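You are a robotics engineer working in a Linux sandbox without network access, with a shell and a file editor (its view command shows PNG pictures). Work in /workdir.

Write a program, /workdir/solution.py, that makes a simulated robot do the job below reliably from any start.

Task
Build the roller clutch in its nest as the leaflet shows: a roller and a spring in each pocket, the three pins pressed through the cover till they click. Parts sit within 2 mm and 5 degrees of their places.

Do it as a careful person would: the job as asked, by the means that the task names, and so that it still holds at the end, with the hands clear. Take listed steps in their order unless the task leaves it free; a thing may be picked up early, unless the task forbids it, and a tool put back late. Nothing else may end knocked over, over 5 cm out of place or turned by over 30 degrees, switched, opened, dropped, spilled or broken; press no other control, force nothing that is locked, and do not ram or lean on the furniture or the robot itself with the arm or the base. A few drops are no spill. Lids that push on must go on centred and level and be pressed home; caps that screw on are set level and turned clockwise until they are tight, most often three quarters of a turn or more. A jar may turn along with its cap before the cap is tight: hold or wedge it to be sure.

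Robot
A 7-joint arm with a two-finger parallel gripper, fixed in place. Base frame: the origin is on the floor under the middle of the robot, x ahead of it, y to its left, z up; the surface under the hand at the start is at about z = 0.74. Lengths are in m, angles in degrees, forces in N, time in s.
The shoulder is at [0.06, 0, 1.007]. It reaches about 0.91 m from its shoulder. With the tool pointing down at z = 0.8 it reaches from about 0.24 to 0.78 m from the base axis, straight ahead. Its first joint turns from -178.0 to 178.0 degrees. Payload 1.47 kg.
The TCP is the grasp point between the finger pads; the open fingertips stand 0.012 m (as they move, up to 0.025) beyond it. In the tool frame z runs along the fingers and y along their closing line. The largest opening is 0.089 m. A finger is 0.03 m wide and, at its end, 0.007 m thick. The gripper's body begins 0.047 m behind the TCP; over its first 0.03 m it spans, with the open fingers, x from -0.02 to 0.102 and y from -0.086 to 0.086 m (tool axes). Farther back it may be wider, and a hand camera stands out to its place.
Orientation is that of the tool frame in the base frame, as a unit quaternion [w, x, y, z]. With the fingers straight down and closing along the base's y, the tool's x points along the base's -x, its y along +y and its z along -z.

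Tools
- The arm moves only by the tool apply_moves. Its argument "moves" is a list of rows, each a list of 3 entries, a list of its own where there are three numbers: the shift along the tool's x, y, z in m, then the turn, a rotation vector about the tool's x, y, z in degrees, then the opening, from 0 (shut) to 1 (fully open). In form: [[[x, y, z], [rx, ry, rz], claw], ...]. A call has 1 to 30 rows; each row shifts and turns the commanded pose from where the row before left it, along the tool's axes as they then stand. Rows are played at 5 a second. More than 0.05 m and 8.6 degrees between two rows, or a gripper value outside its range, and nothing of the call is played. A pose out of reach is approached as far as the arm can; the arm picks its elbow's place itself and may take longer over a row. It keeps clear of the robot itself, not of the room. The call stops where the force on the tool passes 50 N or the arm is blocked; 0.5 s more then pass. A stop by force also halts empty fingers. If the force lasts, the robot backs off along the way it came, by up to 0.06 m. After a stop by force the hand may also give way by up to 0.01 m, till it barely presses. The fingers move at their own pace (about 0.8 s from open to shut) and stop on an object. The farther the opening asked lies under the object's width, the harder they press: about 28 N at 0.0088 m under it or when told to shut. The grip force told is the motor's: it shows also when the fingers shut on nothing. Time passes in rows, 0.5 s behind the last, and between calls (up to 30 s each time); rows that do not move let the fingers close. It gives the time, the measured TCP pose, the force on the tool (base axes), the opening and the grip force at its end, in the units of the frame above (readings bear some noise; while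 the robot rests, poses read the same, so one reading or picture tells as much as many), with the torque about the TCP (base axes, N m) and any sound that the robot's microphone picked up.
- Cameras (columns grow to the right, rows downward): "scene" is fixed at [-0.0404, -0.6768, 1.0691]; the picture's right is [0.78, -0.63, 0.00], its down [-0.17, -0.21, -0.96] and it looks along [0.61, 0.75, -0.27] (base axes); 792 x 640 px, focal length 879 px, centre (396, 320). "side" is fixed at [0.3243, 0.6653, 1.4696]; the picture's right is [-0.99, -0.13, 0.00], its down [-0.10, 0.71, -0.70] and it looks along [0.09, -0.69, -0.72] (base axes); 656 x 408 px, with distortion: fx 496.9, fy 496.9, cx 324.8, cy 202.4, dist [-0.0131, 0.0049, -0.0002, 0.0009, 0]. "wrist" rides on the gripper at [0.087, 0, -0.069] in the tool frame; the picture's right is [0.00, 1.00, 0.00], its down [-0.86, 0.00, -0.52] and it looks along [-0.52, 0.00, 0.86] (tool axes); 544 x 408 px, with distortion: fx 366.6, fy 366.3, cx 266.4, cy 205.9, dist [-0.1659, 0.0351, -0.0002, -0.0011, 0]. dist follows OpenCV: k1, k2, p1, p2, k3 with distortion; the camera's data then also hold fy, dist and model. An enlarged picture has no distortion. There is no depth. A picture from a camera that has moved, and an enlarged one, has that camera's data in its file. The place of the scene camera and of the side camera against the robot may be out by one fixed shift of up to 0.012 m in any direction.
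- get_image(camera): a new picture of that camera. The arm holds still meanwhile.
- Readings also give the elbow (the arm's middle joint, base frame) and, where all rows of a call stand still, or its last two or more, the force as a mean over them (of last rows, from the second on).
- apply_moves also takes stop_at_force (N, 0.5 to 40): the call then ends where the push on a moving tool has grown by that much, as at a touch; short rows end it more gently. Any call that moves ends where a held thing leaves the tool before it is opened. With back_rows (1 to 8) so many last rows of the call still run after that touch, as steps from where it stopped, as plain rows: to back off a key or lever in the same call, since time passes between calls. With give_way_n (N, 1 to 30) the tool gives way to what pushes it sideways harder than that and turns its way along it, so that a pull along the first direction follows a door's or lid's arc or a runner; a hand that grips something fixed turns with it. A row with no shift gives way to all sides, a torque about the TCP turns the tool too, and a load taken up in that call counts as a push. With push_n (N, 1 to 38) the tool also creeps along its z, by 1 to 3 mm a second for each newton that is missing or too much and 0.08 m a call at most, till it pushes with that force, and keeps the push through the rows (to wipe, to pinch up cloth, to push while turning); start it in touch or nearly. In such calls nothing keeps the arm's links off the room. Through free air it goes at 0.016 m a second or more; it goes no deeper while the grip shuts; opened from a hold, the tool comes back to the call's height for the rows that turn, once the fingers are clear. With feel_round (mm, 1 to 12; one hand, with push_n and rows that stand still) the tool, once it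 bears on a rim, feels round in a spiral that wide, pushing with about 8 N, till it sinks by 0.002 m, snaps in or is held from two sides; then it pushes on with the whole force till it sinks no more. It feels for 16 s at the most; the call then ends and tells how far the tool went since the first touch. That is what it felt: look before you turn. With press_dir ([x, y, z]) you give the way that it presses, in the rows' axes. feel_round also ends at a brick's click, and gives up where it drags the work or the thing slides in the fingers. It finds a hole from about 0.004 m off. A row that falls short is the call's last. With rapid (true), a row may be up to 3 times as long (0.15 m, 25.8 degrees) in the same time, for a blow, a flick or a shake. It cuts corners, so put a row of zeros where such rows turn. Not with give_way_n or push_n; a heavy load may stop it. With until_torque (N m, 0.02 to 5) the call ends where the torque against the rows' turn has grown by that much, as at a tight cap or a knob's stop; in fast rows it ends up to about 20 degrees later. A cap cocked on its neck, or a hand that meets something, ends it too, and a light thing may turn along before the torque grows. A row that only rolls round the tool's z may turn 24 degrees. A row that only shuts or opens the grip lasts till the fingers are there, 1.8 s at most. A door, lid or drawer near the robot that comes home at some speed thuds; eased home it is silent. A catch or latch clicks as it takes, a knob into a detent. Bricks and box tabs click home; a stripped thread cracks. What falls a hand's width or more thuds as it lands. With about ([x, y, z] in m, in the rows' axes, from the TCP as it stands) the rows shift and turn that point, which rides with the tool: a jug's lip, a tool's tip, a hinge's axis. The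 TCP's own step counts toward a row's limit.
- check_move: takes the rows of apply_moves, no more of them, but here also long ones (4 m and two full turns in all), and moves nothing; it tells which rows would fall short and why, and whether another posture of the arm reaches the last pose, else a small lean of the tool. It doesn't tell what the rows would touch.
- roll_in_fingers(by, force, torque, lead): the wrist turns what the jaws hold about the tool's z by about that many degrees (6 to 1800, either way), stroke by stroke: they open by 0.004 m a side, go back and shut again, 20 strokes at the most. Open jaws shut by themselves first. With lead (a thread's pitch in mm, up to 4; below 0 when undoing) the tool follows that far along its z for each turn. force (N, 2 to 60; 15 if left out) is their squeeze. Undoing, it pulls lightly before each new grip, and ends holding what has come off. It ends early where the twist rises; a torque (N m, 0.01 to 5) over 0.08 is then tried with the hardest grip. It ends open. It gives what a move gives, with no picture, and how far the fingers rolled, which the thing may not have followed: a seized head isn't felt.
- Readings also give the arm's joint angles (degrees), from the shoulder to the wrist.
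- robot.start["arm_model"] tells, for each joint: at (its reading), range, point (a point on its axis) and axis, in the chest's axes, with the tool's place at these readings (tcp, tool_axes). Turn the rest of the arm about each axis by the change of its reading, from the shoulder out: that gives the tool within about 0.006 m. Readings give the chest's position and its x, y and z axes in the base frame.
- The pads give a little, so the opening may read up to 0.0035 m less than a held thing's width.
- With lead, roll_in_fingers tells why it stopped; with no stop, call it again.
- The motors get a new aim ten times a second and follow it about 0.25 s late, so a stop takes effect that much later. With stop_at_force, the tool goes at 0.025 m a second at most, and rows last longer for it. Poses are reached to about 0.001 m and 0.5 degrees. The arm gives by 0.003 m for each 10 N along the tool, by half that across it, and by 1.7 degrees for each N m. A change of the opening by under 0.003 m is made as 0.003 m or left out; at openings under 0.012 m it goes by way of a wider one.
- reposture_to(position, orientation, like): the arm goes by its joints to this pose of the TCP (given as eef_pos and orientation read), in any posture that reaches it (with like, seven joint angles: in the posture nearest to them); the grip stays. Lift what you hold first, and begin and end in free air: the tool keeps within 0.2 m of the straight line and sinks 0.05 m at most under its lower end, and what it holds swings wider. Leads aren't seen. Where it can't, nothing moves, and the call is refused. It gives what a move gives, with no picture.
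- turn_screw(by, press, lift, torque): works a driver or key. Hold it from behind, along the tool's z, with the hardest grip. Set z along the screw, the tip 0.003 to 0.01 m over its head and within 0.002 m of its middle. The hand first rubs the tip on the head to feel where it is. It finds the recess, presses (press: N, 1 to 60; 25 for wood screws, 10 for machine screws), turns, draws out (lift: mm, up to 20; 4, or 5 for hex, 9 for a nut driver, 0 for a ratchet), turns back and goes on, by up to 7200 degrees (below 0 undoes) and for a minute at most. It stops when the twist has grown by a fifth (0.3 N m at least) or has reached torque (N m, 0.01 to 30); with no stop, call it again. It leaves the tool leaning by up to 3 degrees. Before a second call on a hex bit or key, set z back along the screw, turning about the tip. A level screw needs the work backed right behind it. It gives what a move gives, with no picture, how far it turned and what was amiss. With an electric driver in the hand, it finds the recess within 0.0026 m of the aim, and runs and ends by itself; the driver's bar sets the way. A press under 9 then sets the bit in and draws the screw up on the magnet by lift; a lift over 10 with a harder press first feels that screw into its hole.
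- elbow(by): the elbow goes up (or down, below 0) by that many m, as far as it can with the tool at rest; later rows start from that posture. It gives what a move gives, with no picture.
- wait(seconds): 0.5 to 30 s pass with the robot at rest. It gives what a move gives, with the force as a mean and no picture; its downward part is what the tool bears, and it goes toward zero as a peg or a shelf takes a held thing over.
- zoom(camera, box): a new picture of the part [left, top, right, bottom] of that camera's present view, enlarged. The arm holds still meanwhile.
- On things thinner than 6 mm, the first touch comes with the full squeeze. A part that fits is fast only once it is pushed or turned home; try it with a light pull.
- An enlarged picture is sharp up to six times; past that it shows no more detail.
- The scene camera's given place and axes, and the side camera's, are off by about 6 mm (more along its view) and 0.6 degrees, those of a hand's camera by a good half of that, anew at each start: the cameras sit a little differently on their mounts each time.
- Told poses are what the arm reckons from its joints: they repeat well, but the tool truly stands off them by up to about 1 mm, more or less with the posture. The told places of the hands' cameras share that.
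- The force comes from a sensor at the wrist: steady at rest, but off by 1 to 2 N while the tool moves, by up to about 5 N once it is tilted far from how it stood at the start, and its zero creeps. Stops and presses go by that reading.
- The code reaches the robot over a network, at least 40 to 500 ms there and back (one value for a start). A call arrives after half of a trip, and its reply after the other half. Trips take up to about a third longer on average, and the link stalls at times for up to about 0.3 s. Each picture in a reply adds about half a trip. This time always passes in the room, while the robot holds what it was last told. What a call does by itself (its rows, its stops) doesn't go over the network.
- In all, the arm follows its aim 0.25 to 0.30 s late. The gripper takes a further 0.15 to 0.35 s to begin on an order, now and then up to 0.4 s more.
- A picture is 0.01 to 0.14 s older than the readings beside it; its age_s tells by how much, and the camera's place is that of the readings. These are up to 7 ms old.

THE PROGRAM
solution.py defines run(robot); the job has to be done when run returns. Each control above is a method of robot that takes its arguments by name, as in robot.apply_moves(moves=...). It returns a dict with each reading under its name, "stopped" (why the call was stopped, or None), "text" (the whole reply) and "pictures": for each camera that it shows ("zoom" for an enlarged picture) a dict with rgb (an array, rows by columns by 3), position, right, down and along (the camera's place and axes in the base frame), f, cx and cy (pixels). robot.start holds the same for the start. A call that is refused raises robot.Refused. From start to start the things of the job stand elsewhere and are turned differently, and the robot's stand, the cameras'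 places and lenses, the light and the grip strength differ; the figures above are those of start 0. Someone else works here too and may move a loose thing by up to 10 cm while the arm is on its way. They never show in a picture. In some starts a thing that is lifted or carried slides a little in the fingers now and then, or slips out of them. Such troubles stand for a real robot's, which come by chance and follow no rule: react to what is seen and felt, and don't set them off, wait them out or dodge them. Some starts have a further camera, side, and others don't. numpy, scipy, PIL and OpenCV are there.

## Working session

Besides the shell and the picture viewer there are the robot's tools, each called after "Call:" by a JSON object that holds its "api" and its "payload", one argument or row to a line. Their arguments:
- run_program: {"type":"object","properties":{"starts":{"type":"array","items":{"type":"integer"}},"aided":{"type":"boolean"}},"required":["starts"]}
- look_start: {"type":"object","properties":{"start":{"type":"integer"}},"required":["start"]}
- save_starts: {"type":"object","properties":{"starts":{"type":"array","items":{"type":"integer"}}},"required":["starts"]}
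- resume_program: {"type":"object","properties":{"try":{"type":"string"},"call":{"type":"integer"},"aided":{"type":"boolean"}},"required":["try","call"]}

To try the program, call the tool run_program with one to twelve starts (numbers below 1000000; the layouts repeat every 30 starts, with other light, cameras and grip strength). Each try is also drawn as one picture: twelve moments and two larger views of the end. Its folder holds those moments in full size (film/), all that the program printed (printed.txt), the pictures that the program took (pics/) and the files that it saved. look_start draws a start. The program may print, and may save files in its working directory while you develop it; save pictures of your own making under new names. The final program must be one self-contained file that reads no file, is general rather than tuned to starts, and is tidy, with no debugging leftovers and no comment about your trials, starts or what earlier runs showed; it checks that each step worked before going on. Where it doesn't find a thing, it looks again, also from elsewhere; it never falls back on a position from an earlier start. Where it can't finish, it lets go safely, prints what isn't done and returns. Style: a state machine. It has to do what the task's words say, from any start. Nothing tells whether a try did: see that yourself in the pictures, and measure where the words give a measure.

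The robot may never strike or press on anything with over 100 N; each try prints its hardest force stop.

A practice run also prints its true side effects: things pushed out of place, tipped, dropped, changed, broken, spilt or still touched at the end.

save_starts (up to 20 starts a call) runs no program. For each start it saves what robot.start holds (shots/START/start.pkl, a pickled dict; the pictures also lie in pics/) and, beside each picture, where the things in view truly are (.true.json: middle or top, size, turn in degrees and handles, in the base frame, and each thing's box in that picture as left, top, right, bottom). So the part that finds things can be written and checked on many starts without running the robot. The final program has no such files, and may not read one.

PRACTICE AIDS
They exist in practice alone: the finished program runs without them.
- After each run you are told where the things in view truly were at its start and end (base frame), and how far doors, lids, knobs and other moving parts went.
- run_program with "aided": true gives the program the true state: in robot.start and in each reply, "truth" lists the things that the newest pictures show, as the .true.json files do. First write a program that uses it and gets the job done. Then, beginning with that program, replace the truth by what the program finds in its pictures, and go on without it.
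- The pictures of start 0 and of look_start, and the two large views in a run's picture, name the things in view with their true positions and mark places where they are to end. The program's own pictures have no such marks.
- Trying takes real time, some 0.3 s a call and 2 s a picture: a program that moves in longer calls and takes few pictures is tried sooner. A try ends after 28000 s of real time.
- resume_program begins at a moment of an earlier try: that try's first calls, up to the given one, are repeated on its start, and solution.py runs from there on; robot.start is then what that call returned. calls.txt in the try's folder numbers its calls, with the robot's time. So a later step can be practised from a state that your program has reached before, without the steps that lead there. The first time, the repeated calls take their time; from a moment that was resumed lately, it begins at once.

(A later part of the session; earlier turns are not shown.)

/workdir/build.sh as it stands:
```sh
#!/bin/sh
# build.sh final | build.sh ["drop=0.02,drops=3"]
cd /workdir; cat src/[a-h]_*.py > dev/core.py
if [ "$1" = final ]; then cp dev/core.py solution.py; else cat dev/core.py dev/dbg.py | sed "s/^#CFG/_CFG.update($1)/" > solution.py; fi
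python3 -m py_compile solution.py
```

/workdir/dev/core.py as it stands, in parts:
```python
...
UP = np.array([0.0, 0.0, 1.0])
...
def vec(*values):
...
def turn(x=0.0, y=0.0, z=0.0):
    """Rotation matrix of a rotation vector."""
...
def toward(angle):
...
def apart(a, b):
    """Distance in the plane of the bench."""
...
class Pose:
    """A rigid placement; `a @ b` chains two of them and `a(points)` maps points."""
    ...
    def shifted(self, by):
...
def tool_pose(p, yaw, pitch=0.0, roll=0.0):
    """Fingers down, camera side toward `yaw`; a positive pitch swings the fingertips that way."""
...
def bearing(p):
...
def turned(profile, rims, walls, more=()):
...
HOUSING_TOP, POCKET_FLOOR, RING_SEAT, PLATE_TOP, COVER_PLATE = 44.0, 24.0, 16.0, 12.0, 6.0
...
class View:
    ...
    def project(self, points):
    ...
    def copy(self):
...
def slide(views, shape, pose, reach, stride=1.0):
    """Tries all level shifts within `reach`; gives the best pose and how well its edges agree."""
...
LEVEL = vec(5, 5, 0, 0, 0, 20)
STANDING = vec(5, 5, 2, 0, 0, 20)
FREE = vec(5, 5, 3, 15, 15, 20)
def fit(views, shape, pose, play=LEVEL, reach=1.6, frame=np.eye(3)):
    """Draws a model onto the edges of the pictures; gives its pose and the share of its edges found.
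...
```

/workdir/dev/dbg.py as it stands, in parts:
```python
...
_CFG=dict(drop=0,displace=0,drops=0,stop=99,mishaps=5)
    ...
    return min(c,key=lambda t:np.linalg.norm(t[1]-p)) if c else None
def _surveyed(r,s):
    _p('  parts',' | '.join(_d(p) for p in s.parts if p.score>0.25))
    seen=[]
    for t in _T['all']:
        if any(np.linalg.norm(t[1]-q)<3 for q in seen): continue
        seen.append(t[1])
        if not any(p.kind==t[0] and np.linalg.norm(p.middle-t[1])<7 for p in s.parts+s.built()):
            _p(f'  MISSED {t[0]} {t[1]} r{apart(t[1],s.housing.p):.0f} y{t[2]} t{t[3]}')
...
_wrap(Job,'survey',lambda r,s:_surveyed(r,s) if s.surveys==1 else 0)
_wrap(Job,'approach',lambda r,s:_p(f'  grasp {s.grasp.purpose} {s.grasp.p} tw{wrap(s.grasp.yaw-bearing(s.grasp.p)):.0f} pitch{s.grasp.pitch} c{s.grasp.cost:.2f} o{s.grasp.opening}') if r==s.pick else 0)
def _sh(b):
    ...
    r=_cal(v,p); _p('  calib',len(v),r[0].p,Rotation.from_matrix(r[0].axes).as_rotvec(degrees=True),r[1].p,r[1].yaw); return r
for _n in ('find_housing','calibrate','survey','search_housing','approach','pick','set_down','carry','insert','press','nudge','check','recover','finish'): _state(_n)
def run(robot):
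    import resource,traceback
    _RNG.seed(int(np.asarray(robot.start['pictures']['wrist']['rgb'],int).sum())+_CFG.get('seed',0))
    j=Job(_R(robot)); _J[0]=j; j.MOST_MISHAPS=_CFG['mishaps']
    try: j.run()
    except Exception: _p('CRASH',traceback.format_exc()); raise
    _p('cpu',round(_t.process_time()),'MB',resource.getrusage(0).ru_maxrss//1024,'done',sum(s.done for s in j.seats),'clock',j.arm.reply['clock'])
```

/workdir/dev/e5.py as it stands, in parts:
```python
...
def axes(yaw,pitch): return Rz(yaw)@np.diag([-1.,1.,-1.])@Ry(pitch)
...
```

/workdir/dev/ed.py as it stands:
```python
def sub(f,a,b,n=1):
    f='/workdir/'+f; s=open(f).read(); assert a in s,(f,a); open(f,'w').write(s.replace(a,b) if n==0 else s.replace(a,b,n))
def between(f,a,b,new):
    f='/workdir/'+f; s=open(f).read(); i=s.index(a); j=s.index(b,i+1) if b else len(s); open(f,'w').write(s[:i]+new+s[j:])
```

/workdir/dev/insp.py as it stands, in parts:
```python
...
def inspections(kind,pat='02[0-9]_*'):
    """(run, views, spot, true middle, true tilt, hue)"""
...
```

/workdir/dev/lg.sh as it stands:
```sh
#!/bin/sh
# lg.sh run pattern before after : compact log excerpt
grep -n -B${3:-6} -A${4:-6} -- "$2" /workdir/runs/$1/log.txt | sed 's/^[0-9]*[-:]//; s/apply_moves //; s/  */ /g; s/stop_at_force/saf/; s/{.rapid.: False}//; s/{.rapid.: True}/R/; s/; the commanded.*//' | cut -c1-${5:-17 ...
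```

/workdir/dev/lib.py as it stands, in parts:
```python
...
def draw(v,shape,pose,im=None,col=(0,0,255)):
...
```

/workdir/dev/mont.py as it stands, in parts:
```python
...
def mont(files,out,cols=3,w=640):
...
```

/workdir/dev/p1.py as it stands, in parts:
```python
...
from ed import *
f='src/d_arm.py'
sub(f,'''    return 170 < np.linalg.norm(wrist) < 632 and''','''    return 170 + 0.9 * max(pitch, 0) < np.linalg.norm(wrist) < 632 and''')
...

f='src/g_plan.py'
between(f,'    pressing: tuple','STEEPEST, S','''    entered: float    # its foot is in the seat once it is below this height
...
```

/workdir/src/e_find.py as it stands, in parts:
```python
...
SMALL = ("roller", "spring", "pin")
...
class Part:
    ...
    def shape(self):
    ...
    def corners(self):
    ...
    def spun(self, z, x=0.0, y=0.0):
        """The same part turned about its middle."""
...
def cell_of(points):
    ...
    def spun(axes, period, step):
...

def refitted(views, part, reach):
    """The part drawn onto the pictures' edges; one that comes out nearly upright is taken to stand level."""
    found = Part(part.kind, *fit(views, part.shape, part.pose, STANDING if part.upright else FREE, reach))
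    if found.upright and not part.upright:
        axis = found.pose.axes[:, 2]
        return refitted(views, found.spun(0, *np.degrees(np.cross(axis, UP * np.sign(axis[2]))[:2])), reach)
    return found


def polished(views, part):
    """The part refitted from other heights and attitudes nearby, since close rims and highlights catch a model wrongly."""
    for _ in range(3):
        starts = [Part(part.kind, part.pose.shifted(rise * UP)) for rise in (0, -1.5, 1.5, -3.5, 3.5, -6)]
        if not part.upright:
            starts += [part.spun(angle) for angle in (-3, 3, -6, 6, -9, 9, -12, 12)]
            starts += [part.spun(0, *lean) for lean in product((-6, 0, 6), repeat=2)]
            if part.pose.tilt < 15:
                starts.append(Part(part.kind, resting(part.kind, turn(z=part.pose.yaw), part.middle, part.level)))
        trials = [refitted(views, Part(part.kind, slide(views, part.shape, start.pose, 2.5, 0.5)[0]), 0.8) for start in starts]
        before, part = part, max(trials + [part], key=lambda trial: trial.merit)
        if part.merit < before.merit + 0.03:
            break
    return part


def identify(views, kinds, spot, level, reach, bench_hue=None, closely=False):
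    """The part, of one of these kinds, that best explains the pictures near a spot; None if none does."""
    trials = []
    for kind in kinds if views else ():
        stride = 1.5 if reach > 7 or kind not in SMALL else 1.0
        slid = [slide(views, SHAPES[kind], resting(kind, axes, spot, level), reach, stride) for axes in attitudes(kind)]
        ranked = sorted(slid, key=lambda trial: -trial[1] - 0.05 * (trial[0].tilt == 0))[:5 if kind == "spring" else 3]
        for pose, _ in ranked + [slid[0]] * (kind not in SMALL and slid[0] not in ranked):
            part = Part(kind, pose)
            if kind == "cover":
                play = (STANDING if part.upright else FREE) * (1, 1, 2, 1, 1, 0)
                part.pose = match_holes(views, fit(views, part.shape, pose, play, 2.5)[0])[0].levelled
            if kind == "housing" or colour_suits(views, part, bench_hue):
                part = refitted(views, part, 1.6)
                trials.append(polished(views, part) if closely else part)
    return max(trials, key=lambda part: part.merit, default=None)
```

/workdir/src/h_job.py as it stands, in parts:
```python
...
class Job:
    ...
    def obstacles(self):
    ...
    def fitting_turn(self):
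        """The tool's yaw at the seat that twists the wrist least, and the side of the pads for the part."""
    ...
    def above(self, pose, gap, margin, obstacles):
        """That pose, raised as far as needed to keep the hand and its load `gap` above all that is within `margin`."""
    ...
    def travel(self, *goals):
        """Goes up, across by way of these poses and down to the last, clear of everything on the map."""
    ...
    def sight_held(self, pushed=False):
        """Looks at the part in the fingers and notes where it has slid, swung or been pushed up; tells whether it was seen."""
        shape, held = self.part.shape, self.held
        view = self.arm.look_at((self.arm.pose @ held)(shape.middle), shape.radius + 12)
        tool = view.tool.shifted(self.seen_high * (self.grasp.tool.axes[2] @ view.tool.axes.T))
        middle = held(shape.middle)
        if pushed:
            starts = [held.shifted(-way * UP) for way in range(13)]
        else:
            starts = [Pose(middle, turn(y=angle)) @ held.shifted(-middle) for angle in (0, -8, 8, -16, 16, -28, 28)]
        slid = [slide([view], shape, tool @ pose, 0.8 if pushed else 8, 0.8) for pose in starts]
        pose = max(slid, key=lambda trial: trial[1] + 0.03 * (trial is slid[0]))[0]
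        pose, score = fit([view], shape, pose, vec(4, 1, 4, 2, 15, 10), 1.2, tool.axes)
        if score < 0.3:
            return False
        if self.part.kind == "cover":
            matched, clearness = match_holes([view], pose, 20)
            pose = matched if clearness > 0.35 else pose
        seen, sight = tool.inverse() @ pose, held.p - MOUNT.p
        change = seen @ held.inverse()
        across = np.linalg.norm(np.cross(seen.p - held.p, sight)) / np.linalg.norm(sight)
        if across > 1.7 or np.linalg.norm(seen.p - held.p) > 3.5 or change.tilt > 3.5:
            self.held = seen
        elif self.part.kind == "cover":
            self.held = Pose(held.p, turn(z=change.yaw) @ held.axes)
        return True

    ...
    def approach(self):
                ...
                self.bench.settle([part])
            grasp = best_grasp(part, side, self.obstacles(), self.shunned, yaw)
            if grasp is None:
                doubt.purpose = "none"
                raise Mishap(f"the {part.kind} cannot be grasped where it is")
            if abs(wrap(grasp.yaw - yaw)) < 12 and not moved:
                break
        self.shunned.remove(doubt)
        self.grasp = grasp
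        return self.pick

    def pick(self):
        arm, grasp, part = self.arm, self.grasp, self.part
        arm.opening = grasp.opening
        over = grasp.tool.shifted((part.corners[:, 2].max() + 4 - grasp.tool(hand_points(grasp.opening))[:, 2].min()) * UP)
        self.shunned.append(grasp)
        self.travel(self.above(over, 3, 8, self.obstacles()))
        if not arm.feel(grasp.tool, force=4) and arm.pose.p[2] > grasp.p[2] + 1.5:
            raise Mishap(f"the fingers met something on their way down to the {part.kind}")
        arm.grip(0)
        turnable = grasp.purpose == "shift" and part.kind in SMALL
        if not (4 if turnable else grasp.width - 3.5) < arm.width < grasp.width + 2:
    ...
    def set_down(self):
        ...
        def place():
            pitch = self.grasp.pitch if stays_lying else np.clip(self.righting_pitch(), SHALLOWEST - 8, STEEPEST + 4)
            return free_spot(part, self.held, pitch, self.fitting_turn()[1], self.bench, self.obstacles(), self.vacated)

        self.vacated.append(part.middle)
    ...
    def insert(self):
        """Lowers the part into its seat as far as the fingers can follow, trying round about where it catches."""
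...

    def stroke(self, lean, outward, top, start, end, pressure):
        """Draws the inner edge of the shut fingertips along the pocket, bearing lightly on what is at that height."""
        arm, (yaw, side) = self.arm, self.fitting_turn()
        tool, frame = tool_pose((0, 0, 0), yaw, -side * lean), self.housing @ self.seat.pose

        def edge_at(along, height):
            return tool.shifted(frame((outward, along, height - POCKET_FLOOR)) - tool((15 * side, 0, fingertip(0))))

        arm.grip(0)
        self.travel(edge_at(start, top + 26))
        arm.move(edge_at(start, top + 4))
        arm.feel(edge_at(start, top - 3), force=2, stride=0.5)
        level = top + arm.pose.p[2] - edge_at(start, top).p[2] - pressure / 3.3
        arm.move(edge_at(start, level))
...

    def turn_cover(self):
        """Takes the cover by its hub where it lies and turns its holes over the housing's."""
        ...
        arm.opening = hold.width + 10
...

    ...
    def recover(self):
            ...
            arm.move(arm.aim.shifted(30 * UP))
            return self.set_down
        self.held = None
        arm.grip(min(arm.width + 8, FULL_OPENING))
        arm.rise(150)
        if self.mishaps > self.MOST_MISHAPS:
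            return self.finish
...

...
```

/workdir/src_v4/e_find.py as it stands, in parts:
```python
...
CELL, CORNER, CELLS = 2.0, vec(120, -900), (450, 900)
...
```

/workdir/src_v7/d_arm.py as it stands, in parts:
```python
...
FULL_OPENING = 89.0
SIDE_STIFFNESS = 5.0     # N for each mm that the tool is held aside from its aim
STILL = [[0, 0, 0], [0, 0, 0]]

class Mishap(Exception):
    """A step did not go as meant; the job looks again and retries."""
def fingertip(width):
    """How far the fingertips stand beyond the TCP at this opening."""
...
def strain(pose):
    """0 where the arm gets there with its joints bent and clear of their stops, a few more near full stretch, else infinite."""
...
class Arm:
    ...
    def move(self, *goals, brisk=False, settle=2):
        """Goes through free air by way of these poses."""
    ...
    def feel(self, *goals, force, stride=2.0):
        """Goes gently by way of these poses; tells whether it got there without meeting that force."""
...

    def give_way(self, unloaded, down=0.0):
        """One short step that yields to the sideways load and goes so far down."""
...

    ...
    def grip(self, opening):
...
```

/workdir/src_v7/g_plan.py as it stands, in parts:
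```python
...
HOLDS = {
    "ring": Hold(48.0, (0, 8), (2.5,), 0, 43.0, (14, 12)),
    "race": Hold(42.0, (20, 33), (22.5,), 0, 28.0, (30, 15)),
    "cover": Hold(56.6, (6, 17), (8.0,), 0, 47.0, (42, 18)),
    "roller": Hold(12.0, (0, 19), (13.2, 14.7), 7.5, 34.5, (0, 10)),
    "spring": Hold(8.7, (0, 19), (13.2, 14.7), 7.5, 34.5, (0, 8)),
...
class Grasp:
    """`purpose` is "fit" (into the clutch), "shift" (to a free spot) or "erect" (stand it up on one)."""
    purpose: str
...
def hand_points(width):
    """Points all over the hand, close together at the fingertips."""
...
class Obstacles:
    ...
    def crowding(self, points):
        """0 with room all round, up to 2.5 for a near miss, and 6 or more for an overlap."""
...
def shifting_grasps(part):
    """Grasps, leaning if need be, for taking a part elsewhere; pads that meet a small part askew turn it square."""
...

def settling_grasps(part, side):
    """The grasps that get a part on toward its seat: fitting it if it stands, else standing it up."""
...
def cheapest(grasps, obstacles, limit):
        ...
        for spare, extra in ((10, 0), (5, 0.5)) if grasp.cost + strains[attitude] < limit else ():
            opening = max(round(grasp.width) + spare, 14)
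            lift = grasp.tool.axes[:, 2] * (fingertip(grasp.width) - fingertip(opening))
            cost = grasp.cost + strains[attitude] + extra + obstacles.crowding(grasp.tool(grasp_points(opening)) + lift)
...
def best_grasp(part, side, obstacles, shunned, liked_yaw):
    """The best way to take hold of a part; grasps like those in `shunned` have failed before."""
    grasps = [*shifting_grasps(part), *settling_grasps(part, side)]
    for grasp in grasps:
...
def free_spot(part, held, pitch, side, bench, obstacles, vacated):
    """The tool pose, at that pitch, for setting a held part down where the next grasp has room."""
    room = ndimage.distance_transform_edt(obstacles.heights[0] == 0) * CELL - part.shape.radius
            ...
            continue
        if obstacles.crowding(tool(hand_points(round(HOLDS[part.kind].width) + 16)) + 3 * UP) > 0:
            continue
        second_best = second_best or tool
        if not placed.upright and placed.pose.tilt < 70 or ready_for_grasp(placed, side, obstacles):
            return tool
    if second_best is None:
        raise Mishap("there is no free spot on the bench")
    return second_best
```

```bash
cd /workdir && python3 - <<'E'
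import sys; sys.path.insert(0,'dev')
from ed import *
f='src/e_find.py'
between(f,'def refitted(','def polished(','''def refitted(views, part, reach):
    """The part drawn onto the pictures' edges; one that is nearly upright is taken to stand level."""
    if not part.upright:
        part = Part(part.kind, *fit(views, part.shape, part.pose, FREE, reach))
    if part.upright:
        axis = part.pose.axes[:, 2]
        level = part.spun(0, *np.degrees(np.cross(axis, np.sign(axis[2]) * UP)[:2]))
        part = Part(part.kind, *fit(views, part.shape, level.pose, STANDING, reach))
    return part


''')
sub(f,'[0])[0].levelled','[0])[0]')

f='src/h_job.py'
between(f,'''        middle = held(shape.middle)
        if pushed:''','''        if score < 0.3:
            return False''','''        middle = held(shape.middle)

        def best_fit(starts, swing):
            slid = [slide([view], shape, tool @ pose, 0.8 if pushed else 8, 0.8) for pose in starts]
            pose = max(slid, key=lambda trial: trial[1] + 0.03 * (trial is slid[0]))[0]
            return fit([view], shape, pose, vec(4, 1, 4, swing / 8, swing, 10), 1.2, tool.axes)

        if pushed:
            pose, score = best_fit([held.shifted(-way * UP) for way in range(13)], 15)
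        else:
            swings = [Pose(middle, turn(y=angle)) @ held.shifted(-middle) for angle in (0, -8, 8, -16, 16, -28, 28)]
            straight, swung = best_fit([held], 0), best_fit(swings, 15)
            doubt = 0.25 if self.part.upright and self.part.kind in SMALL else 0.08
            pose, score = swung if swung[1] > straight[1] + doubt else straight
''')
sub(f,'''        self.grasp = grasp
        return self.pick
''','''        self.grasp = grasp
        return self.drag if grasp.purpose == "drag" else self.pick

    def drag(self):
        """Draws a part that no grasp can get at into the open, with the shut fingertips bearing on its top."""
        arm, part, tool = self.arm, self.part, self.grasp.tool
        self.shunned.append(self.grasp)
        arm.grip(0)
        self.travel(self.above(tool.shifted(26 * UP), 3, 8, self.obstacles()))
        arm.draw(tool, way_out(part, tool, self.obstacles()), 4)
        part.pose = part.pose.shifted(0.8 * (arm.pose.p - tool.p) * (1, 1, 0))
        return self.choose
''')
between(f,'''    def stroke(self''','''    def turn_cover''','''    def stroke(self, lean, outward, top, start, end, pressure):
        """Draws the inner edge of the shut fingertips along the pocket, bearing lightly on what is at that height."""
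        (yaw, side), frame = self.fitting_turn(), self.housing @ self.seat.pose
        tool = tool_pose((0, 0, 0), yaw, -side * lean)
        tool = tool.shifted(frame((outward, start, top - POCKET_FLOOR)) - tool((15 * side, 0, fingertip(0))))
        self.arm.grip(0)
        self.travel(tool.shifted(26 * UP))
        self.arm.draw(tool, (end - start) * frame.axes[:, 1], pressure)

''')
sub(f,'''            return free_spot(part, self.held, pitch, self.fitting_turn()[1], self.bench, self.obstacles(), self.vacated)
''','''            spot = free_spot(part, self.held, pitch, self.fitting_turn()[1], self.bench, self.obstacles(), self.vacated)
            return spot or self.grasp.tool
''')
sub(f,'''            return self.set_down
        self.held = None
''','''            return self.set_down
        if arm.gripped:
            arm.feel(arm.aim.shifted(-arm.aim.p[2] * UP), force=3)
        self.held = None
''')

f='src/d_arm.py'
sub(f,'''    def give_way(self''','''    def draw(self, start, way, pressure):
        """Comes down on what is at that pose, goes that way bearing on it with that force, and lifts off."""
        if self.feel(start.shifted(4 * UP), force=4, stride=3.0):
            self.feel(start.shifted(-3 * UP), force=2, stride=0.5)
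            start = start.shifted((self.pose.p[2] - start.p[2] - pressure / AXIAL_STIFFNESS) * UP)
            self.move(start)
            self.feel(start.shifted(way), force=7, stride=0.6)
        self.move(self.aim.shifted(26 * UP), settle=1)

    def give_way(self''')
sub(f,'''SIDE_STIFFNESS = 5.0     # N for each mm that the tool is held aside from its aim
''','''SIDE_STIFFNESS, AXIAL_STIFFNESS = 5.0, 3.3     # N for each mm that the tool is held off its aim
''')

f='src/g_plan.py'
sub(f,'''    """`purpose` is "fit" (into the clutch), "shift" (to a free spot) or "erect" (stand it up on one)."""''',
'''    """`purpose` is "fit" (into the clutch), "shift" (to a free spot), "erect" (stand it up on one) or "drag" (into the open)."""''')
sub(f,'''def settling_grasps(''','''def dragging_grasps(part):
    """Touches of the shut fingertips' lowest edge on top of a small part."""
    spots = [part.pose(part.shape.middle + along * UP) for along in ((0,) if part.upright else (0, -5, 5))]
    for spot, twist, pitch in product(spots * (part.kind in SMALL), range(-90, 91, 15), (10, 20, 30, 45)):
        top = part.corners[:, 2].max() - max(part.corners[:, 2].max() - spot[2] - part.shape.radius, 0) * (not part.upright)
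        tool = tool_pose((*spot[:2], top), bearing(spot) + twist, pitch)
        yield Grasp("drag", tool((15, 0, -fingertip(0))), tool.yaw, pitch, 0, 10 + apart(spot, part.middle) / 10)


def way_out(part, tool, obstacles):
    """The shift that takes a part, and the fingertips on it, best away from what crowds them."""
    room = np.minimum(ndimage.distance_transform_edt(obstacles.heights[0] < part.level + 3) * CELL, 40)

    def merit(way):
        hindrance = obstacles.crowding(tool(hand_points(0)) + way) + min(strain(tool.shifted(way)), 9)
        return room[cell_of(np.linspace(part.middle, part.middle + way, 6))].sum() - 20 * hindrance

    return max((35 * toward(angle) for angle in bearing(part.middle) + 180 + np.arange(0, 360, 15)), key=merit)


def settling_grasps(''')
sub(f,'''            opening = max(round(grasp.width) + spare, 14)
''','''            opening = max(round(grasp.width) + spare, 14) if grasp.width else 0
''')
sub(f,'''    grasps = [*shifting_grasps(part), *settling_grasps(part, side)]''','''    grasps = [*shifting_grasps(part), *settling_grasps(part, side), *dragging_grasps(part)]''')
sub(f,'''    """The tool pose, at that pitch, for setting a held part down where the next grasp has room."""''',
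'''    """The tool pose, at that pitch, for setting a held part down where the next grasp has room; None if there is none."""''')
sub(f,'''        if obstacles.crowding(tool(hand_points(round(HOLDS[part.kind].width) + 16)) + 3 * UP) > 0:
            continue
''','''        hand = tool(hand_points(round(HOLDS[part.kind].width) + 16))
        if obstacles.crowding(hand + (3 - min(hand[:, 2].min(), 0)) * UP) > 0:
            continue
''')
sub(f,'''    if second_best is None:
        raise Mishap("there is no free spot on the bench")
''','')
sub('dev/dbg.py',"'approach','pick',","'approach','drag','pick',")
sub('dev/dbg.py',"if r==s.pick else 0)","if r in (s.pick,s.drag) else 0)")
E
./build.sh "mishaps=8" && python3 dev/lint.py; cd dev && timeout 500 python3 t5.py 028_start116:2:789:178
```

```text
undefined {'trouble'}
unused {'__matmul__', '__call__', '_'}
attrs? set()
long []
028_start116:2:789:178 spring [788.39 178.33   4.51] y-49 t91 drag yaw-31 pitch45 w0.0 o0 c10.85 crowd0.4 [-17.1   -4.76  29.14] 0.3s
028_start116:2:789:178 spring [788.39 178.33   4.51] y-49 t91 drag yaw59 pitch45 w0.0 o0 c10.85 crowd0.4 [-14.83   1.54  31.41] 0.6s
028_start116:2:789:178 spring [788.39 178.33   4.51] y-49 t91 drag yaw-31 pitch45 w0.0 o0 c14.85 crowd0.4 [-17.1   -4.76  29.14] 0.9s
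```

```bash
cd /workdir/dev && (timeout 560 python3 t3.py ring '028_*' > /tmp/ring.txt 2>&1 &  timeout 560 python3 t3.py race '02[68]_*' > /tmp/race.txt 2>&1; wait); cat /tmp/ring.txt /tmp/race.txt | cut -c1-200
```

```text
ring bad 0 of 63 time 1.7432979364243766
026_start43 228 t90  s0.44 t88->[2.3 0.6 0.1] t87 s0.45 BAD        s0.45 t87->[2.4 0.6 0. ] t87 s0.45 BAD        s0.44 t87->[ 1.9  0.6 -0.1] t88 s0.44        
026_start43 248 t90  s0.38 t90->[2.1 0.2 0.1] t87 s0.42 BAD        s0.34 t89->[ 1.9  0.1 -0.4] t87 s0.42 BAD     s0.37 t87->[ 1.9  0.1 -0.3] t87 s0.42 BAD    
race bad 5 of 102 time 3.0840530933118333
```

```bash
cd /workdir && python3 - <<'E'
import sys; sys.path.insert(0,'dev')
from ed import *
between('src/g_plan.py','def dragging_grasps','def way_out','''def dragging_grasps(part):
    """Touches of the shut fingertips' lowest edge on top of a small part."""
    heights = np.linspace(*HOLDS[part.kind].band, 5)[1:4] if part.kind in SMALL else ()
    for height, twist, pitch in product(heights, range(-90, 91, 15), (10, 20, 30, 45)):
        spot = part.pose(height * UP)
        tool = tool_pose((*spot[:2], part.corners[:, 2].max()), bearing(spot) + twist, pitch)
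        yield Grasp("drag", tool((15, 0, -fingertip(0))), tool.yaw, pitch, 0, 10 + apart(spot, part.middle) / 10)


''')
E
./build.sh "mishaps=8" && cd dev && cat > t6.py <<'E'
from insp import *
import time
kind=sys.argv[1]; E=[]
for run,n,views,spot,true,tilt,hue,yaw in inspections(kind,sys.argv[2]):
    if tilt>3: continue
    lv=0 if true[2]<{'race':30,'cover':20}.get(kind,14) else 12
    p=identify(views,[kind],spot,lv,6,hue); q=identify(views,[kind],spot,lv,6,hue,True)
    if not p or not q: print(run,n,'None'); continue
    E.append(np.r_[p.middle-true,p.score,q.middle-true,q.score])
    if len(sys.argv)>3 or np.abs(q.middle-p.middle).max()>0.8: print(run,n,np.round(p.middle-true,1),f's{p.score:.2f} t{p.pose.tilt:.0f}',np.round(q.middle-true,1),f's{q.score:.2f} t{q.pose.tilt:.0f}',flush=True)
E=np.array(E); print(kind,len(E),'mean',E.mean(0),'sd',E.std(0))
E
(timeout 560 python3 t6.py ring '02[6-8]_*' > /tmp/ring.txt 2>&1 &  timeout 560 python3 t6.py race '02[6-8]_*' > /tmp/race.txt 2>&1; wait); cat /tmp/ring.txt /tmp/race.txt | cut -c1-200
```

```text
026_start34 72 [0.2 0.4 0.1] s0.55 t0 [-0.2  0.4 -0.9] s0.57 t0
026_start40 70 [-0.6  0.5  0.1] s0.47 t0 [-0.8  0.6 -1. ] s0.54 t0
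026_start40 141 [-1.1  0.4  0.3] s0.48 t0 [-1.5  0.  -1.5] s0.50 t0
026_start43 72 [1.2 0.7 0. ] s0.52 t0 [ 0.7  0.7 -1.7] s0.57 t0
026_start43 87 [ 0.6  1.4 -0.4] s0.46 t0 [ 0.6  1.1 -1.7] s0.52 t0
026_start51 147 [ -6.8  -5.8 -19.3] s0.19 t29 [ -7.6  -5.9 -22.4] s0.18 t0
027_start58 71 [-0.4 -0.2  0.4] s0.48 t0 [-0.6 -0.2 -0.9] s0.53 t0
027_start64 72 [0.7 0.9 1. ] s0.54 t0 [-0.   0.7 -0.8] s0.59 t0
027_start70 69 [1.3 0.1 0.4] s0.52 t0 [ 0.3 -0.3 -1.5] s0.56 t0
027_start73 72 [0.3 0.4 0.1] s0.51 t0 [-0.1  0.  -1.5] s0.59 t0
027_start73 87 [1.1 0.4 0.2] s0.50 t0 [ 0.5  0.4 -1.5] s0.57 t0
027_start81 71 [0.9 0.8 0.2] s0.48 t0 [ 0.1  0.5 -2.3] s0.52 t0
027_start81 147 [ 1.   0.2 -0.2] s0.47 t0 [ 0.8  0.1 -1.9] s0.53 t0
027_start88 72 [-0.8 -0.3  0.7] s0.49 t0 [-1.4 -0.5 -0.4] s0.53 t0
028_start100 69 [-0.2 -0.3  1.4] s0.47 t0 [-0.9 -0.1 -0.3] s0.51 t0
028_start101 73 [-0.5 -0.4  0.4] s0.49 t0 [-0.6 -0.9 -0.8] s0.57 t0
028_start102 70 [ 1.4 -0.6  0.4] s0.53 t0 [ 0.6 -0.6 -1.1] s0.56 t0
028_start102 183 [1.2 0.7 0.3] s0.55 t0 [ 0.7  0.3 -1.2] s0.61 t0
028_start102 360 [ 1.4 -0.5 -0.2] s0.51 t0 [ 1.  -0.6 -1.5] s0.59 t0
028_start110 72 [ 0.8 -0.1  0.9] s0.48 t0 [-0.2  0.1 -1.3] s0.54 t0
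028_start114 69 [-0.  -0.2  0.4] s0.51 t0 [-0.6  0.1 -1. ] s0.51 t0
028_start114 144 [0.1 0.1 0.5] s0.54 t0 [-0.1  0.6 -1.2] s0.58 t0
028_start116 73 [-1.1  0.3  0.7] s0.50 t0 [-1.8  0.2 -0.7] s0.54 t0
028_start116 151 [-1.3  0.1  0.9] s0.50 t0 [-1.6  0.  -0.6] s0.52 t0
028_start96 72 [-0.8  0.4  1. ] s0.52 t0 [-0.7 -0.1 -0.4] s0.56 t0
028_start96 188 [-0.9 -0.1  1.6] s0.48 t0 [-1.6  0.1 -0. ] s0.51 t0
028_start96 292 [-0.9 -0.   0.7] s0.49 t0 [-1.3  0.2 -0.3] s0.54 t0
028_start97 72 [-0.3  1.1  0.9] s0.54 t0 [-0.9  1.  -0.4] s0.57 t0
028_start97 150 [-1.1  0.4  0.4] s0.49 t0 [-0.9  0.2 -0.6] s0.57 t0
028_start99 71 [0.2 0.4 0.9] s0.53 t0 [-0.6  0.4 -1.1] s0.60 t0
028_start99 187 [0.7 0.2 1.2] s0.55 t0 [-0.2  0.2 -0.8] s0.63 t0
ring 38 mean [-0.04  0.01 -0.07  0.5  -0.47 -0.07 -1.37  0.54] sd [1.39 1.07 3.2  0.06 1.42 1.07 3.53 0.07]
027_start70 91 [ 0.7 -0.1 -0.4] s0.35 t0 [ 0.9 -0.3  0.5] s0.71 t0
028_start104 94 [-0.1 -0.4  6.3] s0.32 t18 [-0.3 -0.2  1. ] s0.77 t0
race 33 mean [0.08 0.04 0.53 0.67 0.1  0.04 0.41 0.7 ] sd [0.62 0.51 1.13 0.11 0.64 0.51 0.52 0.07]
```

```bash
cd /workdir/dev && cat > t7.py <<'E'
from insp import *
import matplotlib
E
cat > t7.py <<'E'
from insp import *
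from mont import mont
ims=[]
for k,(run,n,views,spot,true,tilt,hue,yaw) in enumerate(inspections('ring','028_*')):
    if k%5: continue
    p=identify(views,['ring'],spot,0,6,hue); pose,s=fit(views,p.shape,p.pose.shifted(-p.level*UP),LEVEL,0.8)
    v=views[0]
    # unwrap on z=8
    a=np.radians(np.arange(0,360,0.5)); r=np.arange(13,28,0.05)
    P=pose(np.dstack([r[:,None]*np.cos(a),r[:,None]*np.sin(a),8+0*r[:,None]*a]))
    im=cv2.remap(v.rgb[...,::-1].copy(),v.project(P).astype(np.float32),None,cv2.INTER_CUBIC)
    for rr in (17,17.6,23.4,24): im[int(round((rr-13)/0.05)),::12]=(0,0,255)
    ims.append(im)
mont(ims[:4],'/workdir/pics/a.png',2,760)
E
python3 t7.py
```

```text
(no output)
```

View /workdir/pics/a.png

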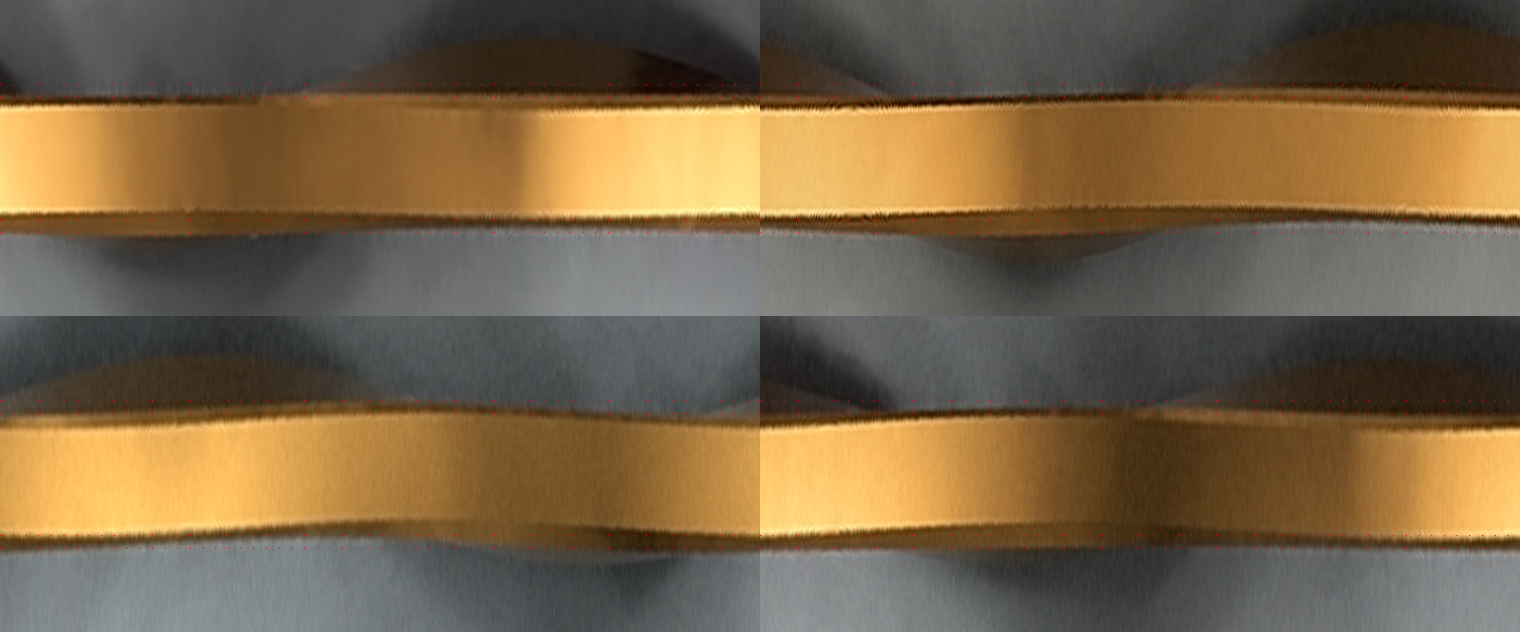

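```bash
cd /workdir/dev && cat > t8.py <<'E'
from insp import *
C=[]
for k,(run,n,views,spot,true,tilt,hue,yaw) in enumerate(inspections('ring','028_*')):
    if k%2: continue
    p=identify(views,['ring'],spot,0,6,hue); C.append((views,p.pose.shifted(-p.level*UP)))
def ring(ri,ro,c,ci):
    return turned([(ri,0),(ro,0),(ro,8-c),(ro-c,8),(ri+ci,8),(ri,8-ci)],[(ro-c,8),(ri+ci,8),(ro,8-c),(ri,8-ci),(ro,0.5)],[])
def sc(x):
    s=ring(*x); return np.mean([fit(v,s,p,vec(5,5,0.5,0,0,0),0.8)[1] for v,p in C])
x=vec(17.4,23.8,0.7,0.7); best=sc(x); print(sc(vec(17,24,.6,.6)),best)
for it in range(3):
    for d in (vec(.1,0,0,0),vec(0,.1,0,0),vec(0,0,.1,0),vec(0,0,0,.1),vec(.1,0,0,-.1),vec(0,.1,.1,0)):
        for s in (1,-1):
            while (t:=sc(x+s*d))>best: best,x=t,x+s*d
    print(x,best,flush=True)
s=ring(*x); print([round(float(fit(v,s,p,STANDING,0.8)[0].p[2]),1) for v,p in C])
E
timeout 550 python3 t8.py
```

```text
0.5208577297830983 0.6510894019004152
[17.4 23.9  0.9  0.5] 0.7522604923691163
[17.4 23.9  0.9  0.5] 0.7522604923691163
[17.4 23.9  0.9  0.5] 0.7522604923691163
[1.2, 0.3, 0.8, 1.0, 0.3, 0.4, 1.4, 1.1, 1.1, 0.9, 0.6]
```

```bash
cd /workdir && python3 - <<'E'
import sys; sys.path.insert(0,'dev')
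from ed import *
between('src/b_shapes.py','    "ring": turned(','    "race": turned(','''    "ring": turned([(17.5, 0), (24, 0), (24, 7.1), (23.1, 8), (18, 8), (17.5, 7.5)],
                   [(23.1, 8), (18, 8), (24, 7.1), (17.5, 7.5), (24, 0.5)], []),
''')
E
grep -n '"ring"' src/f_map.py; ./build.sh "mishaps=8" && cd dev && (timeout 560 python3 t6.py ring '02[6-8]_*' > /tmp/ring.txt 2>&1 &  timeout 560 python3 t6.py roller '028_start1[01][0-2]' > /tmp/race.txt 2>&1; wait); cat /tmp/ring.txt /tmp/race.txt | cut -c1-200
```

```text
3:    rims = {"housing": [(50, HOUSING_TOP)], "ring": [(23.7, 8), (17.3, 8)],
026_start51 147 [ -6.7  -5.5 -30.6] s0.12 t0 [ -8.9  -5.8 -24.9] s0.16 t0
ring 38 mean [-0.35 -0.05 -0.84  0.76 -0.4  -0.07 -0.7   0.76] sd [1.27 1.02 4.92 0.13 1.58 1.07 4.01 0.12]
roller 24 mean [-0.04 -0.02  0.77  0.76 -0.03 -0.02  0.8   0.76] sd [0.44 0.62 0.61 0.07 0.45 0.62 0.67 0.08]
```

```bash
cd /workdir && python3 - <<'E'
import sys; sys.path.insert(0,'dev')
from ed import *
sub('src/f_map.py','"ring": [(23.7, 8), (17.3, 8)]','"ring": [(23.5, 8), (17.7, 8)]')
sub('dev/dbg.py',"    try: j.run()","    for x in j.seats[:_CFG.get('filled',0)]: x.filled=x.felt=True\n    try: j.run()")
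sub('dev/dbg.py',"def _surveyed(r,s):\n","def _surveyed(r,s):\n    for p in s.parts:\n        if 'prefer' in _CFG and apart(p.middle,_CFG['prefer'])<15: p.score=0.99\n")
E
./build.sh "mishaps=4,filled=9,stop=10,prefer=(789,178)"; sed -n '480,486p' runs/028_start116/calls.txt
```

```text
480 712.7 s apply_moves
481 714.6 s apply_moves
482 714.7 s zoom
483 715.0 s zoom
484 715.2 s zoom
485 717.8 s apply_moves
486 717.9 s zoom
```

Call:
{"api": "resume_program", "payload": {
  "try": "028_start116",
  "call": 489,
  "aided": true
}}

```text
start 116: the program crashed; ended at 724 s after 0 calls; force stops 0; side effects: none; picture: runs/029_start116/film.png
truly, at the start (base frame, m): clutch roller middle [0.758, 0.315, 0.749], turned 9.0 degrees; accordion spring middle [0.442, 0.131, 0.749], turned -173.0 degrees; clutch roller middle [0.721, 0.15, 0.749], turned -65.0 degrees; accordion spring middle [0.741, 0.233, 0.749], turned 25.0 degrees; clutch roller middle [0.764, 0.427, 0.749], turned -113.0 degrees; accordion spring middle [0.735, 0.061, 0.749], turned -36.0 degrees; clutch roller middle [0.467, 0.097, 0.749], turned -41.0 degrees; accordion spring middle [0.424, 0.346, 0.749], turned 61.0 degrees; clutch roller middle [0.558, 0.019, 0.749], turned -79.0 degrees; accordion spring middle [0.76, 0.131, 0.749], turned -148.0 degrees; clutch roller middle [0.504, 0.1, 0.749], turned -144.0 degrees; accordion spring middle [0.482, 0.207, 0.749], turned 0.0 degrees; bronze thrust ring middle [0.475, -0.169, 0.744], turned -115.0 degrees; inner race middle [0.748, -0.123, 0.757], turned -174.0 degrees; clutch cover middle [0.398, -0.043, 0.748], turned 97.0 degrees; locking pin middle [0.485, -0.272, 0.752], turned 166.0 degrees
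truly, at the end (base frame, m): clutch roller middle [0.618, 0.09, 0.773], turned 30.0 degrees; accordion spring middle [0.607, 0.15, 0.773], turned -90.0 degrees; clutch roller middle [0.644, 0.106, 0.773], turned -50.0 degrees; accordion spring middle [0.741, 0.233, 0.749], turned 25.0 degrees; clutch roller middle [0.592, 0.135, 0.773], turned 152.0 degrees; accordion spring middle [0.735, 0.061, 0.749], turned -36.0 degrees; clutch roller middle [0.618, 0.15, 0.773], turned 37.0 degrees; accordion spring middle [0.424, 0.346, 0.749], turned 61.0 degrees; clutch roller middle [0.644, 0.135, 0.773], turned -171.0 degrees; accordion spring middle [0.79, 0.18, 0.744], turned 131.0 degrees; clutch roller middle [0.592, 0.105, 0.773], turned -130.0 degrees; accordion spring middle [0.482, 0.207, 0.749], turned 0.0 degrees; bronze thrust ring middle [0.618, 0.119, 0.76], turned -76.0 degrees; inner race middle [0.618, 0.12, 0.781], turned -152.0 degrees; clutch cover middle [0.398, -0.043, 0.748], turned 97.0 degrees; locking pin middle [0.485, -0.272, 0.752], turned 166.0 degrees
Traceback (most recent call last):
  File "solution.py", line 2080, in run
    _RNG.seed(int(np.asarray(robot.start['pictures']['wrist']['rgb'],int).sum())+_CFG.get('seed',0))
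                             ~~~~~~~~~~~~~~~~~~~~~~~^^^^^^^^^
KeyError: 'wrist'
```

```bash
cd /workdir && python3 - <<'E'
import sys; sys.path.insert(0,'dev')
from ed import *
sub('dev/dbg.py',"robot.start['pictures']['wrist']['rgb']","robot.start['pictures'].get('wrist',{'rgb':0})['rgb']")
E
./build.sh "mishaps=4,filled=9,stop=10,prefer=(789,178)"
```

```text
(no output)
```

Call:
{"api": "resume_program", "payload": {
  "try": "028_start116",
  "call": 489,
  "aided": true
}}

```text
start 116: the program ran to its end; ended at 955 s after 153 calls; force stops 0; side effects: none; picture: runs/030_start116/film.png
truly, at the start (base frame, m): clutch roller middle [0.758, 0.315, 0.749], turned 9.0 degrees; accordion spring middle [0.442, 0.131, 0.749], turned -173.0 degrees; clutch roller middle [0.721, 0.15, 0.749], turned -65.0 degrees; accordion spring middle [0.741, 0.233, 0.749], turned 25.0 degrees; clutch roller middle [0.764, 0.427, 0.749], turned -113.0 degrees; accordion spring middle [0.735, 0.061, 0.749], turned -36.0 degrees; clutch roller middle [0.467, 0.097, 0.749], turned -41.0 degrees; accordion spring middle [0.424, 0.346, 0.749], turned 61.0 degrees; clutch roller middle [0.558, 0.019, 0.749], turned -79.0 degrees; accordion spring middle [0.76, 0.131, 0.749], turned -148.0 degrees; clutch roller middle [0.504, 0.1, 0.749], turned -144.0 degrees; accordion spring middle [0.482, 0.207, 0.749], turned 0.0 degrees; bronze thrust ring middle [0.475, -0.169, 0.744], turned -115.0 degrees; inner race middle [0.748, -0.123, 0.757], turned -174.0 degrees; clutch cover middle [0.398, -0.043, 0.748], turned 97.0 degrees; locking pin middle [0.485, -0.272, 0.752], turned 166.0 degrees
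truly, at the end (base frame, m): clutch roller middle [0.618, 0.09, 0.773], turned 30.0 degrees; accordion spring middle [0.607, 0.15, 0.773], turned -90.0 degrees; clutch roller middle [0.644, 0.106, 0.773], turned -50.0 degrees; accordion spring middle [0.741, 0.233, 0.749], turned 25.0 degrees; clutch roller middle [0.592, 0.135, 0.773], turned 152.0 degrees; accordion spring middle [0.735, 0.061, 0.749], turned -36.0 degrees; clutch roller middle [0.618, 0.15, 0.773], turned 37.0 degrees; accordion spring middle [0.424, 0.346, 0.749], turned 61.0 degrees; clutch roller middle [0.644, 0.135, 0.773], turned -171.0 degrees; accordion spring middle [0.586, 0.125, 0.773], turned -29.0 degrees; clutch roller middle [0.592, 0.105, 0.773], turned -130.0 degrees; accordion spring middle [0.482, 0.207, 0.749], turned 0.0 degrees; bronze thrust ring middle [0.618, 0.119, 0.76], turned -76.0 degrees; inner race middle [0.618, 0.12, 0.781], turned -152.0 degrees; clutch cover middle [0.398, -0.043, 0.748], turned 97.0 degrees; locking pin middle [0.485, -0.272, 0.752], turned 166.0 degrees
Not done: spring, spring, spring, spring, cover, pin, pin, pin
```

```bash
cd /workdir && sh dev/lg.sh 030_start116 "^drag" 8 44 170
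```

```text
 #69 t785.9 n5 R p[ 674.3 -176.6 241.6] e[0.6 0.2 0.3] w26.0 F[1.1, -0.5, 0.7] J[-12, 16, -3, 102, 1, 36, -1] 
 parts cover [396.8 -42.6 9.6] y14 t0 s0.37 | spring [788.6 177.6 4.4] y-50 t90 s0.99 | pin [ 645.9 -110.5 11.9] y0 t0 s0.48 | pin [ 481.5 -271.5 12.7] y-0 t0 s0.42 | spr
 MISSED pin [679. 33. 12.] r106 y141.0 t0
approach #71 spring9
 #72 t811.5 n9 R p[740.9 98.5 39.8] e[ 0.8 0. -0.3] w26.0 F[0.3, -0.2, 0.1] J[-22, 51, 32, 91, 14, 26, -76] 
 #74 t813.8 n7 R p[763.7 137.1 58.6] e[ 0.2 0.3 -0. ] w26.0 F[0.2, 0.0, 0.0] J[-16, 53, 30, 84, 13, 28, -70] 
 inspect spring [789.3 178.2 6. ] y-49 t91 s0.71 foot 1.5 moved [0.7 0.6 1.6] true[790. 180. 4.] y131.0 t90
 grasp drag [782.04 169.11 37.2 ] tw45 pitch45 c10.63 o0
drag #75 spring9
 #76 t817.2 n3 p[763.7 137.1 58.7] e[0.1 0.2 0.1] w0.0 F[0.3, 0.0, 0.2] J[-16, 53, 30, 84, 13, 28, -70] 
 #77 t819.3 n7 R p[782. 169.5 63.1] e[-0. 0.4 -0.1] w0.0 F[0.4, -0.2, -0.1] J[-19, 59, 38, 81, 17, 23, -77] 
 #78 t821.8 n9 {'saf': 4} p[782.1 169.3 41.9] e[0. 0.1 0.7] w0.0 F[0.5, -0.7, 0.0] J[-19, 61, 38, 81, 16, 21, -79] 
 #79 t825.5 n15 {'saf': 2} p[781.9 169.3 36.7] e[-0.1 0.2 2.5] w0.0 F[0.5, -0.5, 1.0] J[-19, 62, 38, 80, 16, 21, -79] stopped in row 15: the force on the tool changed by 
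 #80 t826.7 n3  p[781.9 169.3 36.6] e[-0.1 0.2 1.1] w0.0 F[0.6, -0.4, 2.4] J[-19, 62, 38, 80, 16, 21, -79] 
 #81 t833.4 n30 {'saf': 7} p[766.3 164.7 36.7] e[18.3 3.8 1.2] w0.0 F[1.5, -0.3, 3.7] J[-22, 60, 40, 86, 17, 18, -80] 
 #82 t840.0 n30 {'saf': 7} p[748.7 160.7 36.6] e[ 0.7 -0.2 1.1] w0.0 F[1.6, -0.2, 3.5] J[-25, 58, 42, 92, 18, 16, -82] 
 #83 t841.1 n2  p[748.5 161. 60.6] e[ 0.5 0.1 -0.9] w0.0 F[0.8, -0.5, -0.1] J[-25, 55, 42, 92, 18, 18, -80] 
approach #83 spring9
 #84 t842.6 elbow n0 {'by': 0.3} p[748.5 160.5 61.1] e[ 0.3 -0.4 0. ] w0.0 F[0.5, -0.3, -0.1] J[-8, 47, 20, 89, 52, 27, -100] 
 #85 t844.9 n8 R p[691.9 111.3 83.9] e[-0.6 0.6 0.2] w26.0 F[0.9, -0.2, 0.4] J[-2, 31, 12, 109, 51, 16, -81] 
 #87 t847.2 n7 R p[726.5 140.2 50.9] e[ 0.2 0. -0.8] w26.0 F[0.7, -0.3, 0.2] J[1, 41, 11, 99, 47, 14, -76] 
 inspect spring [755.4 169.4 5.7] y-50 t90 s0.69 foot 1.1 moved [-7.1 -2.3 1.2] true[756. 171. 4.] y131.0 t90
 #89 t850.5 n7 R p[685.2 110.8 83.8] e[-0.5 0.3 0.1] w26.0 F[0.7, -0.2, 0.3] J[5, 30, 3, 109, 43, 19, -71] 
 #91 t852.9 n7 R p[720.8 140.2 54.3] e[ 0.1 0.1 -0.2] w26.0 F[1.0, -0.4, 0.3] J[8, 39, 3, 99, 40, 18, -66] 
 inspect spring [755.4 169.5 5.5] y-49 t91 s0.90 foot 1.0 moved [0.1 0.1 0.9] true[756. 171. 4.] y131.0 t90
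 grasp shift [755.07 169.21 31.32] tw27 pitch30 c4.77 o21
pick #92 spring9
 #93 t855.9 n7 R p[754.8 168.9 42.6] e[-0.3 -0.3 -0.2] w20.8 F[0.6, -0.3, 0.1] J[11, 47, 1, 88, 36, 21, -60] 
 #94 t858.0 n7 {'saf': 4} p[755.1 168.9 31.2] e[ 0. -0.3 -0.1] w20.8 F[0.9, -0.2, 0.3] J[10, 48, 2, 87, 36, 20, -60] 
 #95 t859.7 n3 p[755. 168.9 31.3] e[-0.1 -0.3 0. ] w10.8 F[0.9, -0.1, 0.2] J[10, 48, 2, 87, 36, 20, -60] 
set_down #95 spring9
 #96 t863.0 n13  p[695.6 -36.6 43.5] e[-0.1 -0. 0.2] w10.8 F[0.5, -0.2, -0.2] J[-15, 40, 6, 97, 39, 38, -97] 
 held exp[-4.49 -0.02 28.24] dfoot[-0.7 -0.43 0.35] dmid[-0.7 -0.49 0.35] rot[-0. 0. 0.41] s0.58 true[ 1.3 -0.5 -0.5] t90
 #98 t864.5 n3  p[695.5 -36.3 36.7] e[-0.1 0.3 0.4] w10.8 F[0.4, -0.5, 0.1] J[-15, 40, 6, 96, 39, 37, -98] 
 #99 t867.0 n10 {'saf': 2} p[695.8 -36.6 31.7] e[0.2 0. 3.4] w10.8 F[0.7, -0.3, 0.7] J[-13, 41, 5, 96, 41, 37, -99] stopped in row 9: the force on the tool changed by as 
 #100 t868.2 n3 p[695.7 -36.6 31.7] e[-0.1 0. 0. ] w10.8 F[0.7, 0.0, 0.1] J[-13, 41, 5, 96, 41, 37, -99] 
 #101 t870.0 n3 p[695.6 -36.6 31.7] e[-0.2 0. 0. ] w11.5 F[0.6, 0.0, 0.0] J[-13, 41, 5, 96, 41, 37, -99] 
 #102 t871.7 n3 p[695.6 -36.5 31.7] e[-0.2 0.1 0. ] w17.5 F[0.6, -0.2, 0.0] J[-13, 41, 5, 96, 41, 37, -99] 
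 #103 t872.7 n2  p[695.6 -36.3 56.2] e[-0.2 0.4 -0.5] w17.5 F[0.7, -0.2, -0.2] J[-13, 38, 4, 97, 40, 39, -97] 
approach #103 spring9
 #104 t875.1 n8 R p[ 645.7 -114.5 64.1] e[ 0.2 -0.7 -0. ] w25.6 F[0.5, -0.1, 0.2] J[-25, 33, 6, 104, 46, 44, -112] 
 #106 t877.4 n7 R p[670. -75.9 39.5] e[ 0.1 0.3 -0.3] w25.6 F[0.5, -0.2, 0.1] J[-22, 38, 8, 101, 47, 39, -110] 
 inspect spring [695.8 -36.1 6.1] y-33 t91 s0.87 foot 1.4 moved [-0.4 -0.1 1.6] true[697. -35. 4.] y147.0 t90
 grasp erect [683.93 -54.07 26.75] tw62 pitch63.0 c2.22 o21
pick #107 spring9
 #108 t880.8 n8 R p[683.5 -54.5 39. ] e[-0.4 -0.4 0.2] w20.8 F[0.8, -1.2, 0.0] J[-36, 47, 18, 98, 71, 52, -137] 
 #109 t883.0 n8 {'saf': 4} p[684. -54.4 26.7] e[ 0. -0.3 -0. ] w20.4 F[0.6, -1.6, 0.0] J[-36, 49, 18, 97, 71, 51, -138] 
 #110 t884.9 n3 p[683.9 -54.4 26.8] e[-0.1 -0.3 0.1] w10.8 F[0.6, -1.5, 0.3] J[-36, 49, 18, 97, 71, 51, -138] 
set_down #110 spring9
 #111 t891.6 n30  p[597.4 -50.8 90. ] e[-60.7 5.5 47.1] w10.8 F[0.7, -0.5, -0.1] J[11, 28, -23, 103, 22, 57, 40] 
 #112 t894.5 n11  p[657.8 -56.1 42.4] e[-0.3 0.2 -0.5] w10.3 F[0.0, -0.4, -0.3] J[-3, 54, -16, 68, 34, 81, 35] 
 held exp[-5.49 -0.01 37.83] dfoot[-1.05 -0.66 0.57] dmid[-1.05 -0.7 0.57] rot[ 0. -0. 0.52] s0.64 true[-0.1 -1.4 0.3] t2
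 #114 t896.0 n3  p[658.3 -56.4 35.8] e[ 0.2 -0.1 -0. ] w10.3 F[-0.1, -0.3, -0.2] J[-3, 55, -16, 68, 34, 80, 35] 
```

```bash
cd /workdir && sed -i 's/part.pose.shifted(0.8 \* (arm.pose.p - tool.p)/part.pose.shifted(0.9 * (arm.pose.p - tool.p)/' src/h_job.py && ./build.sh "mishaps=8" && rm -rf src_v8 && cp -r src src_v8 && df -h /workdir | tail -1 && du -sh runs
```

```text
/dev/vda        252G  9.4G   72G  12% /
7.8G	runs
```

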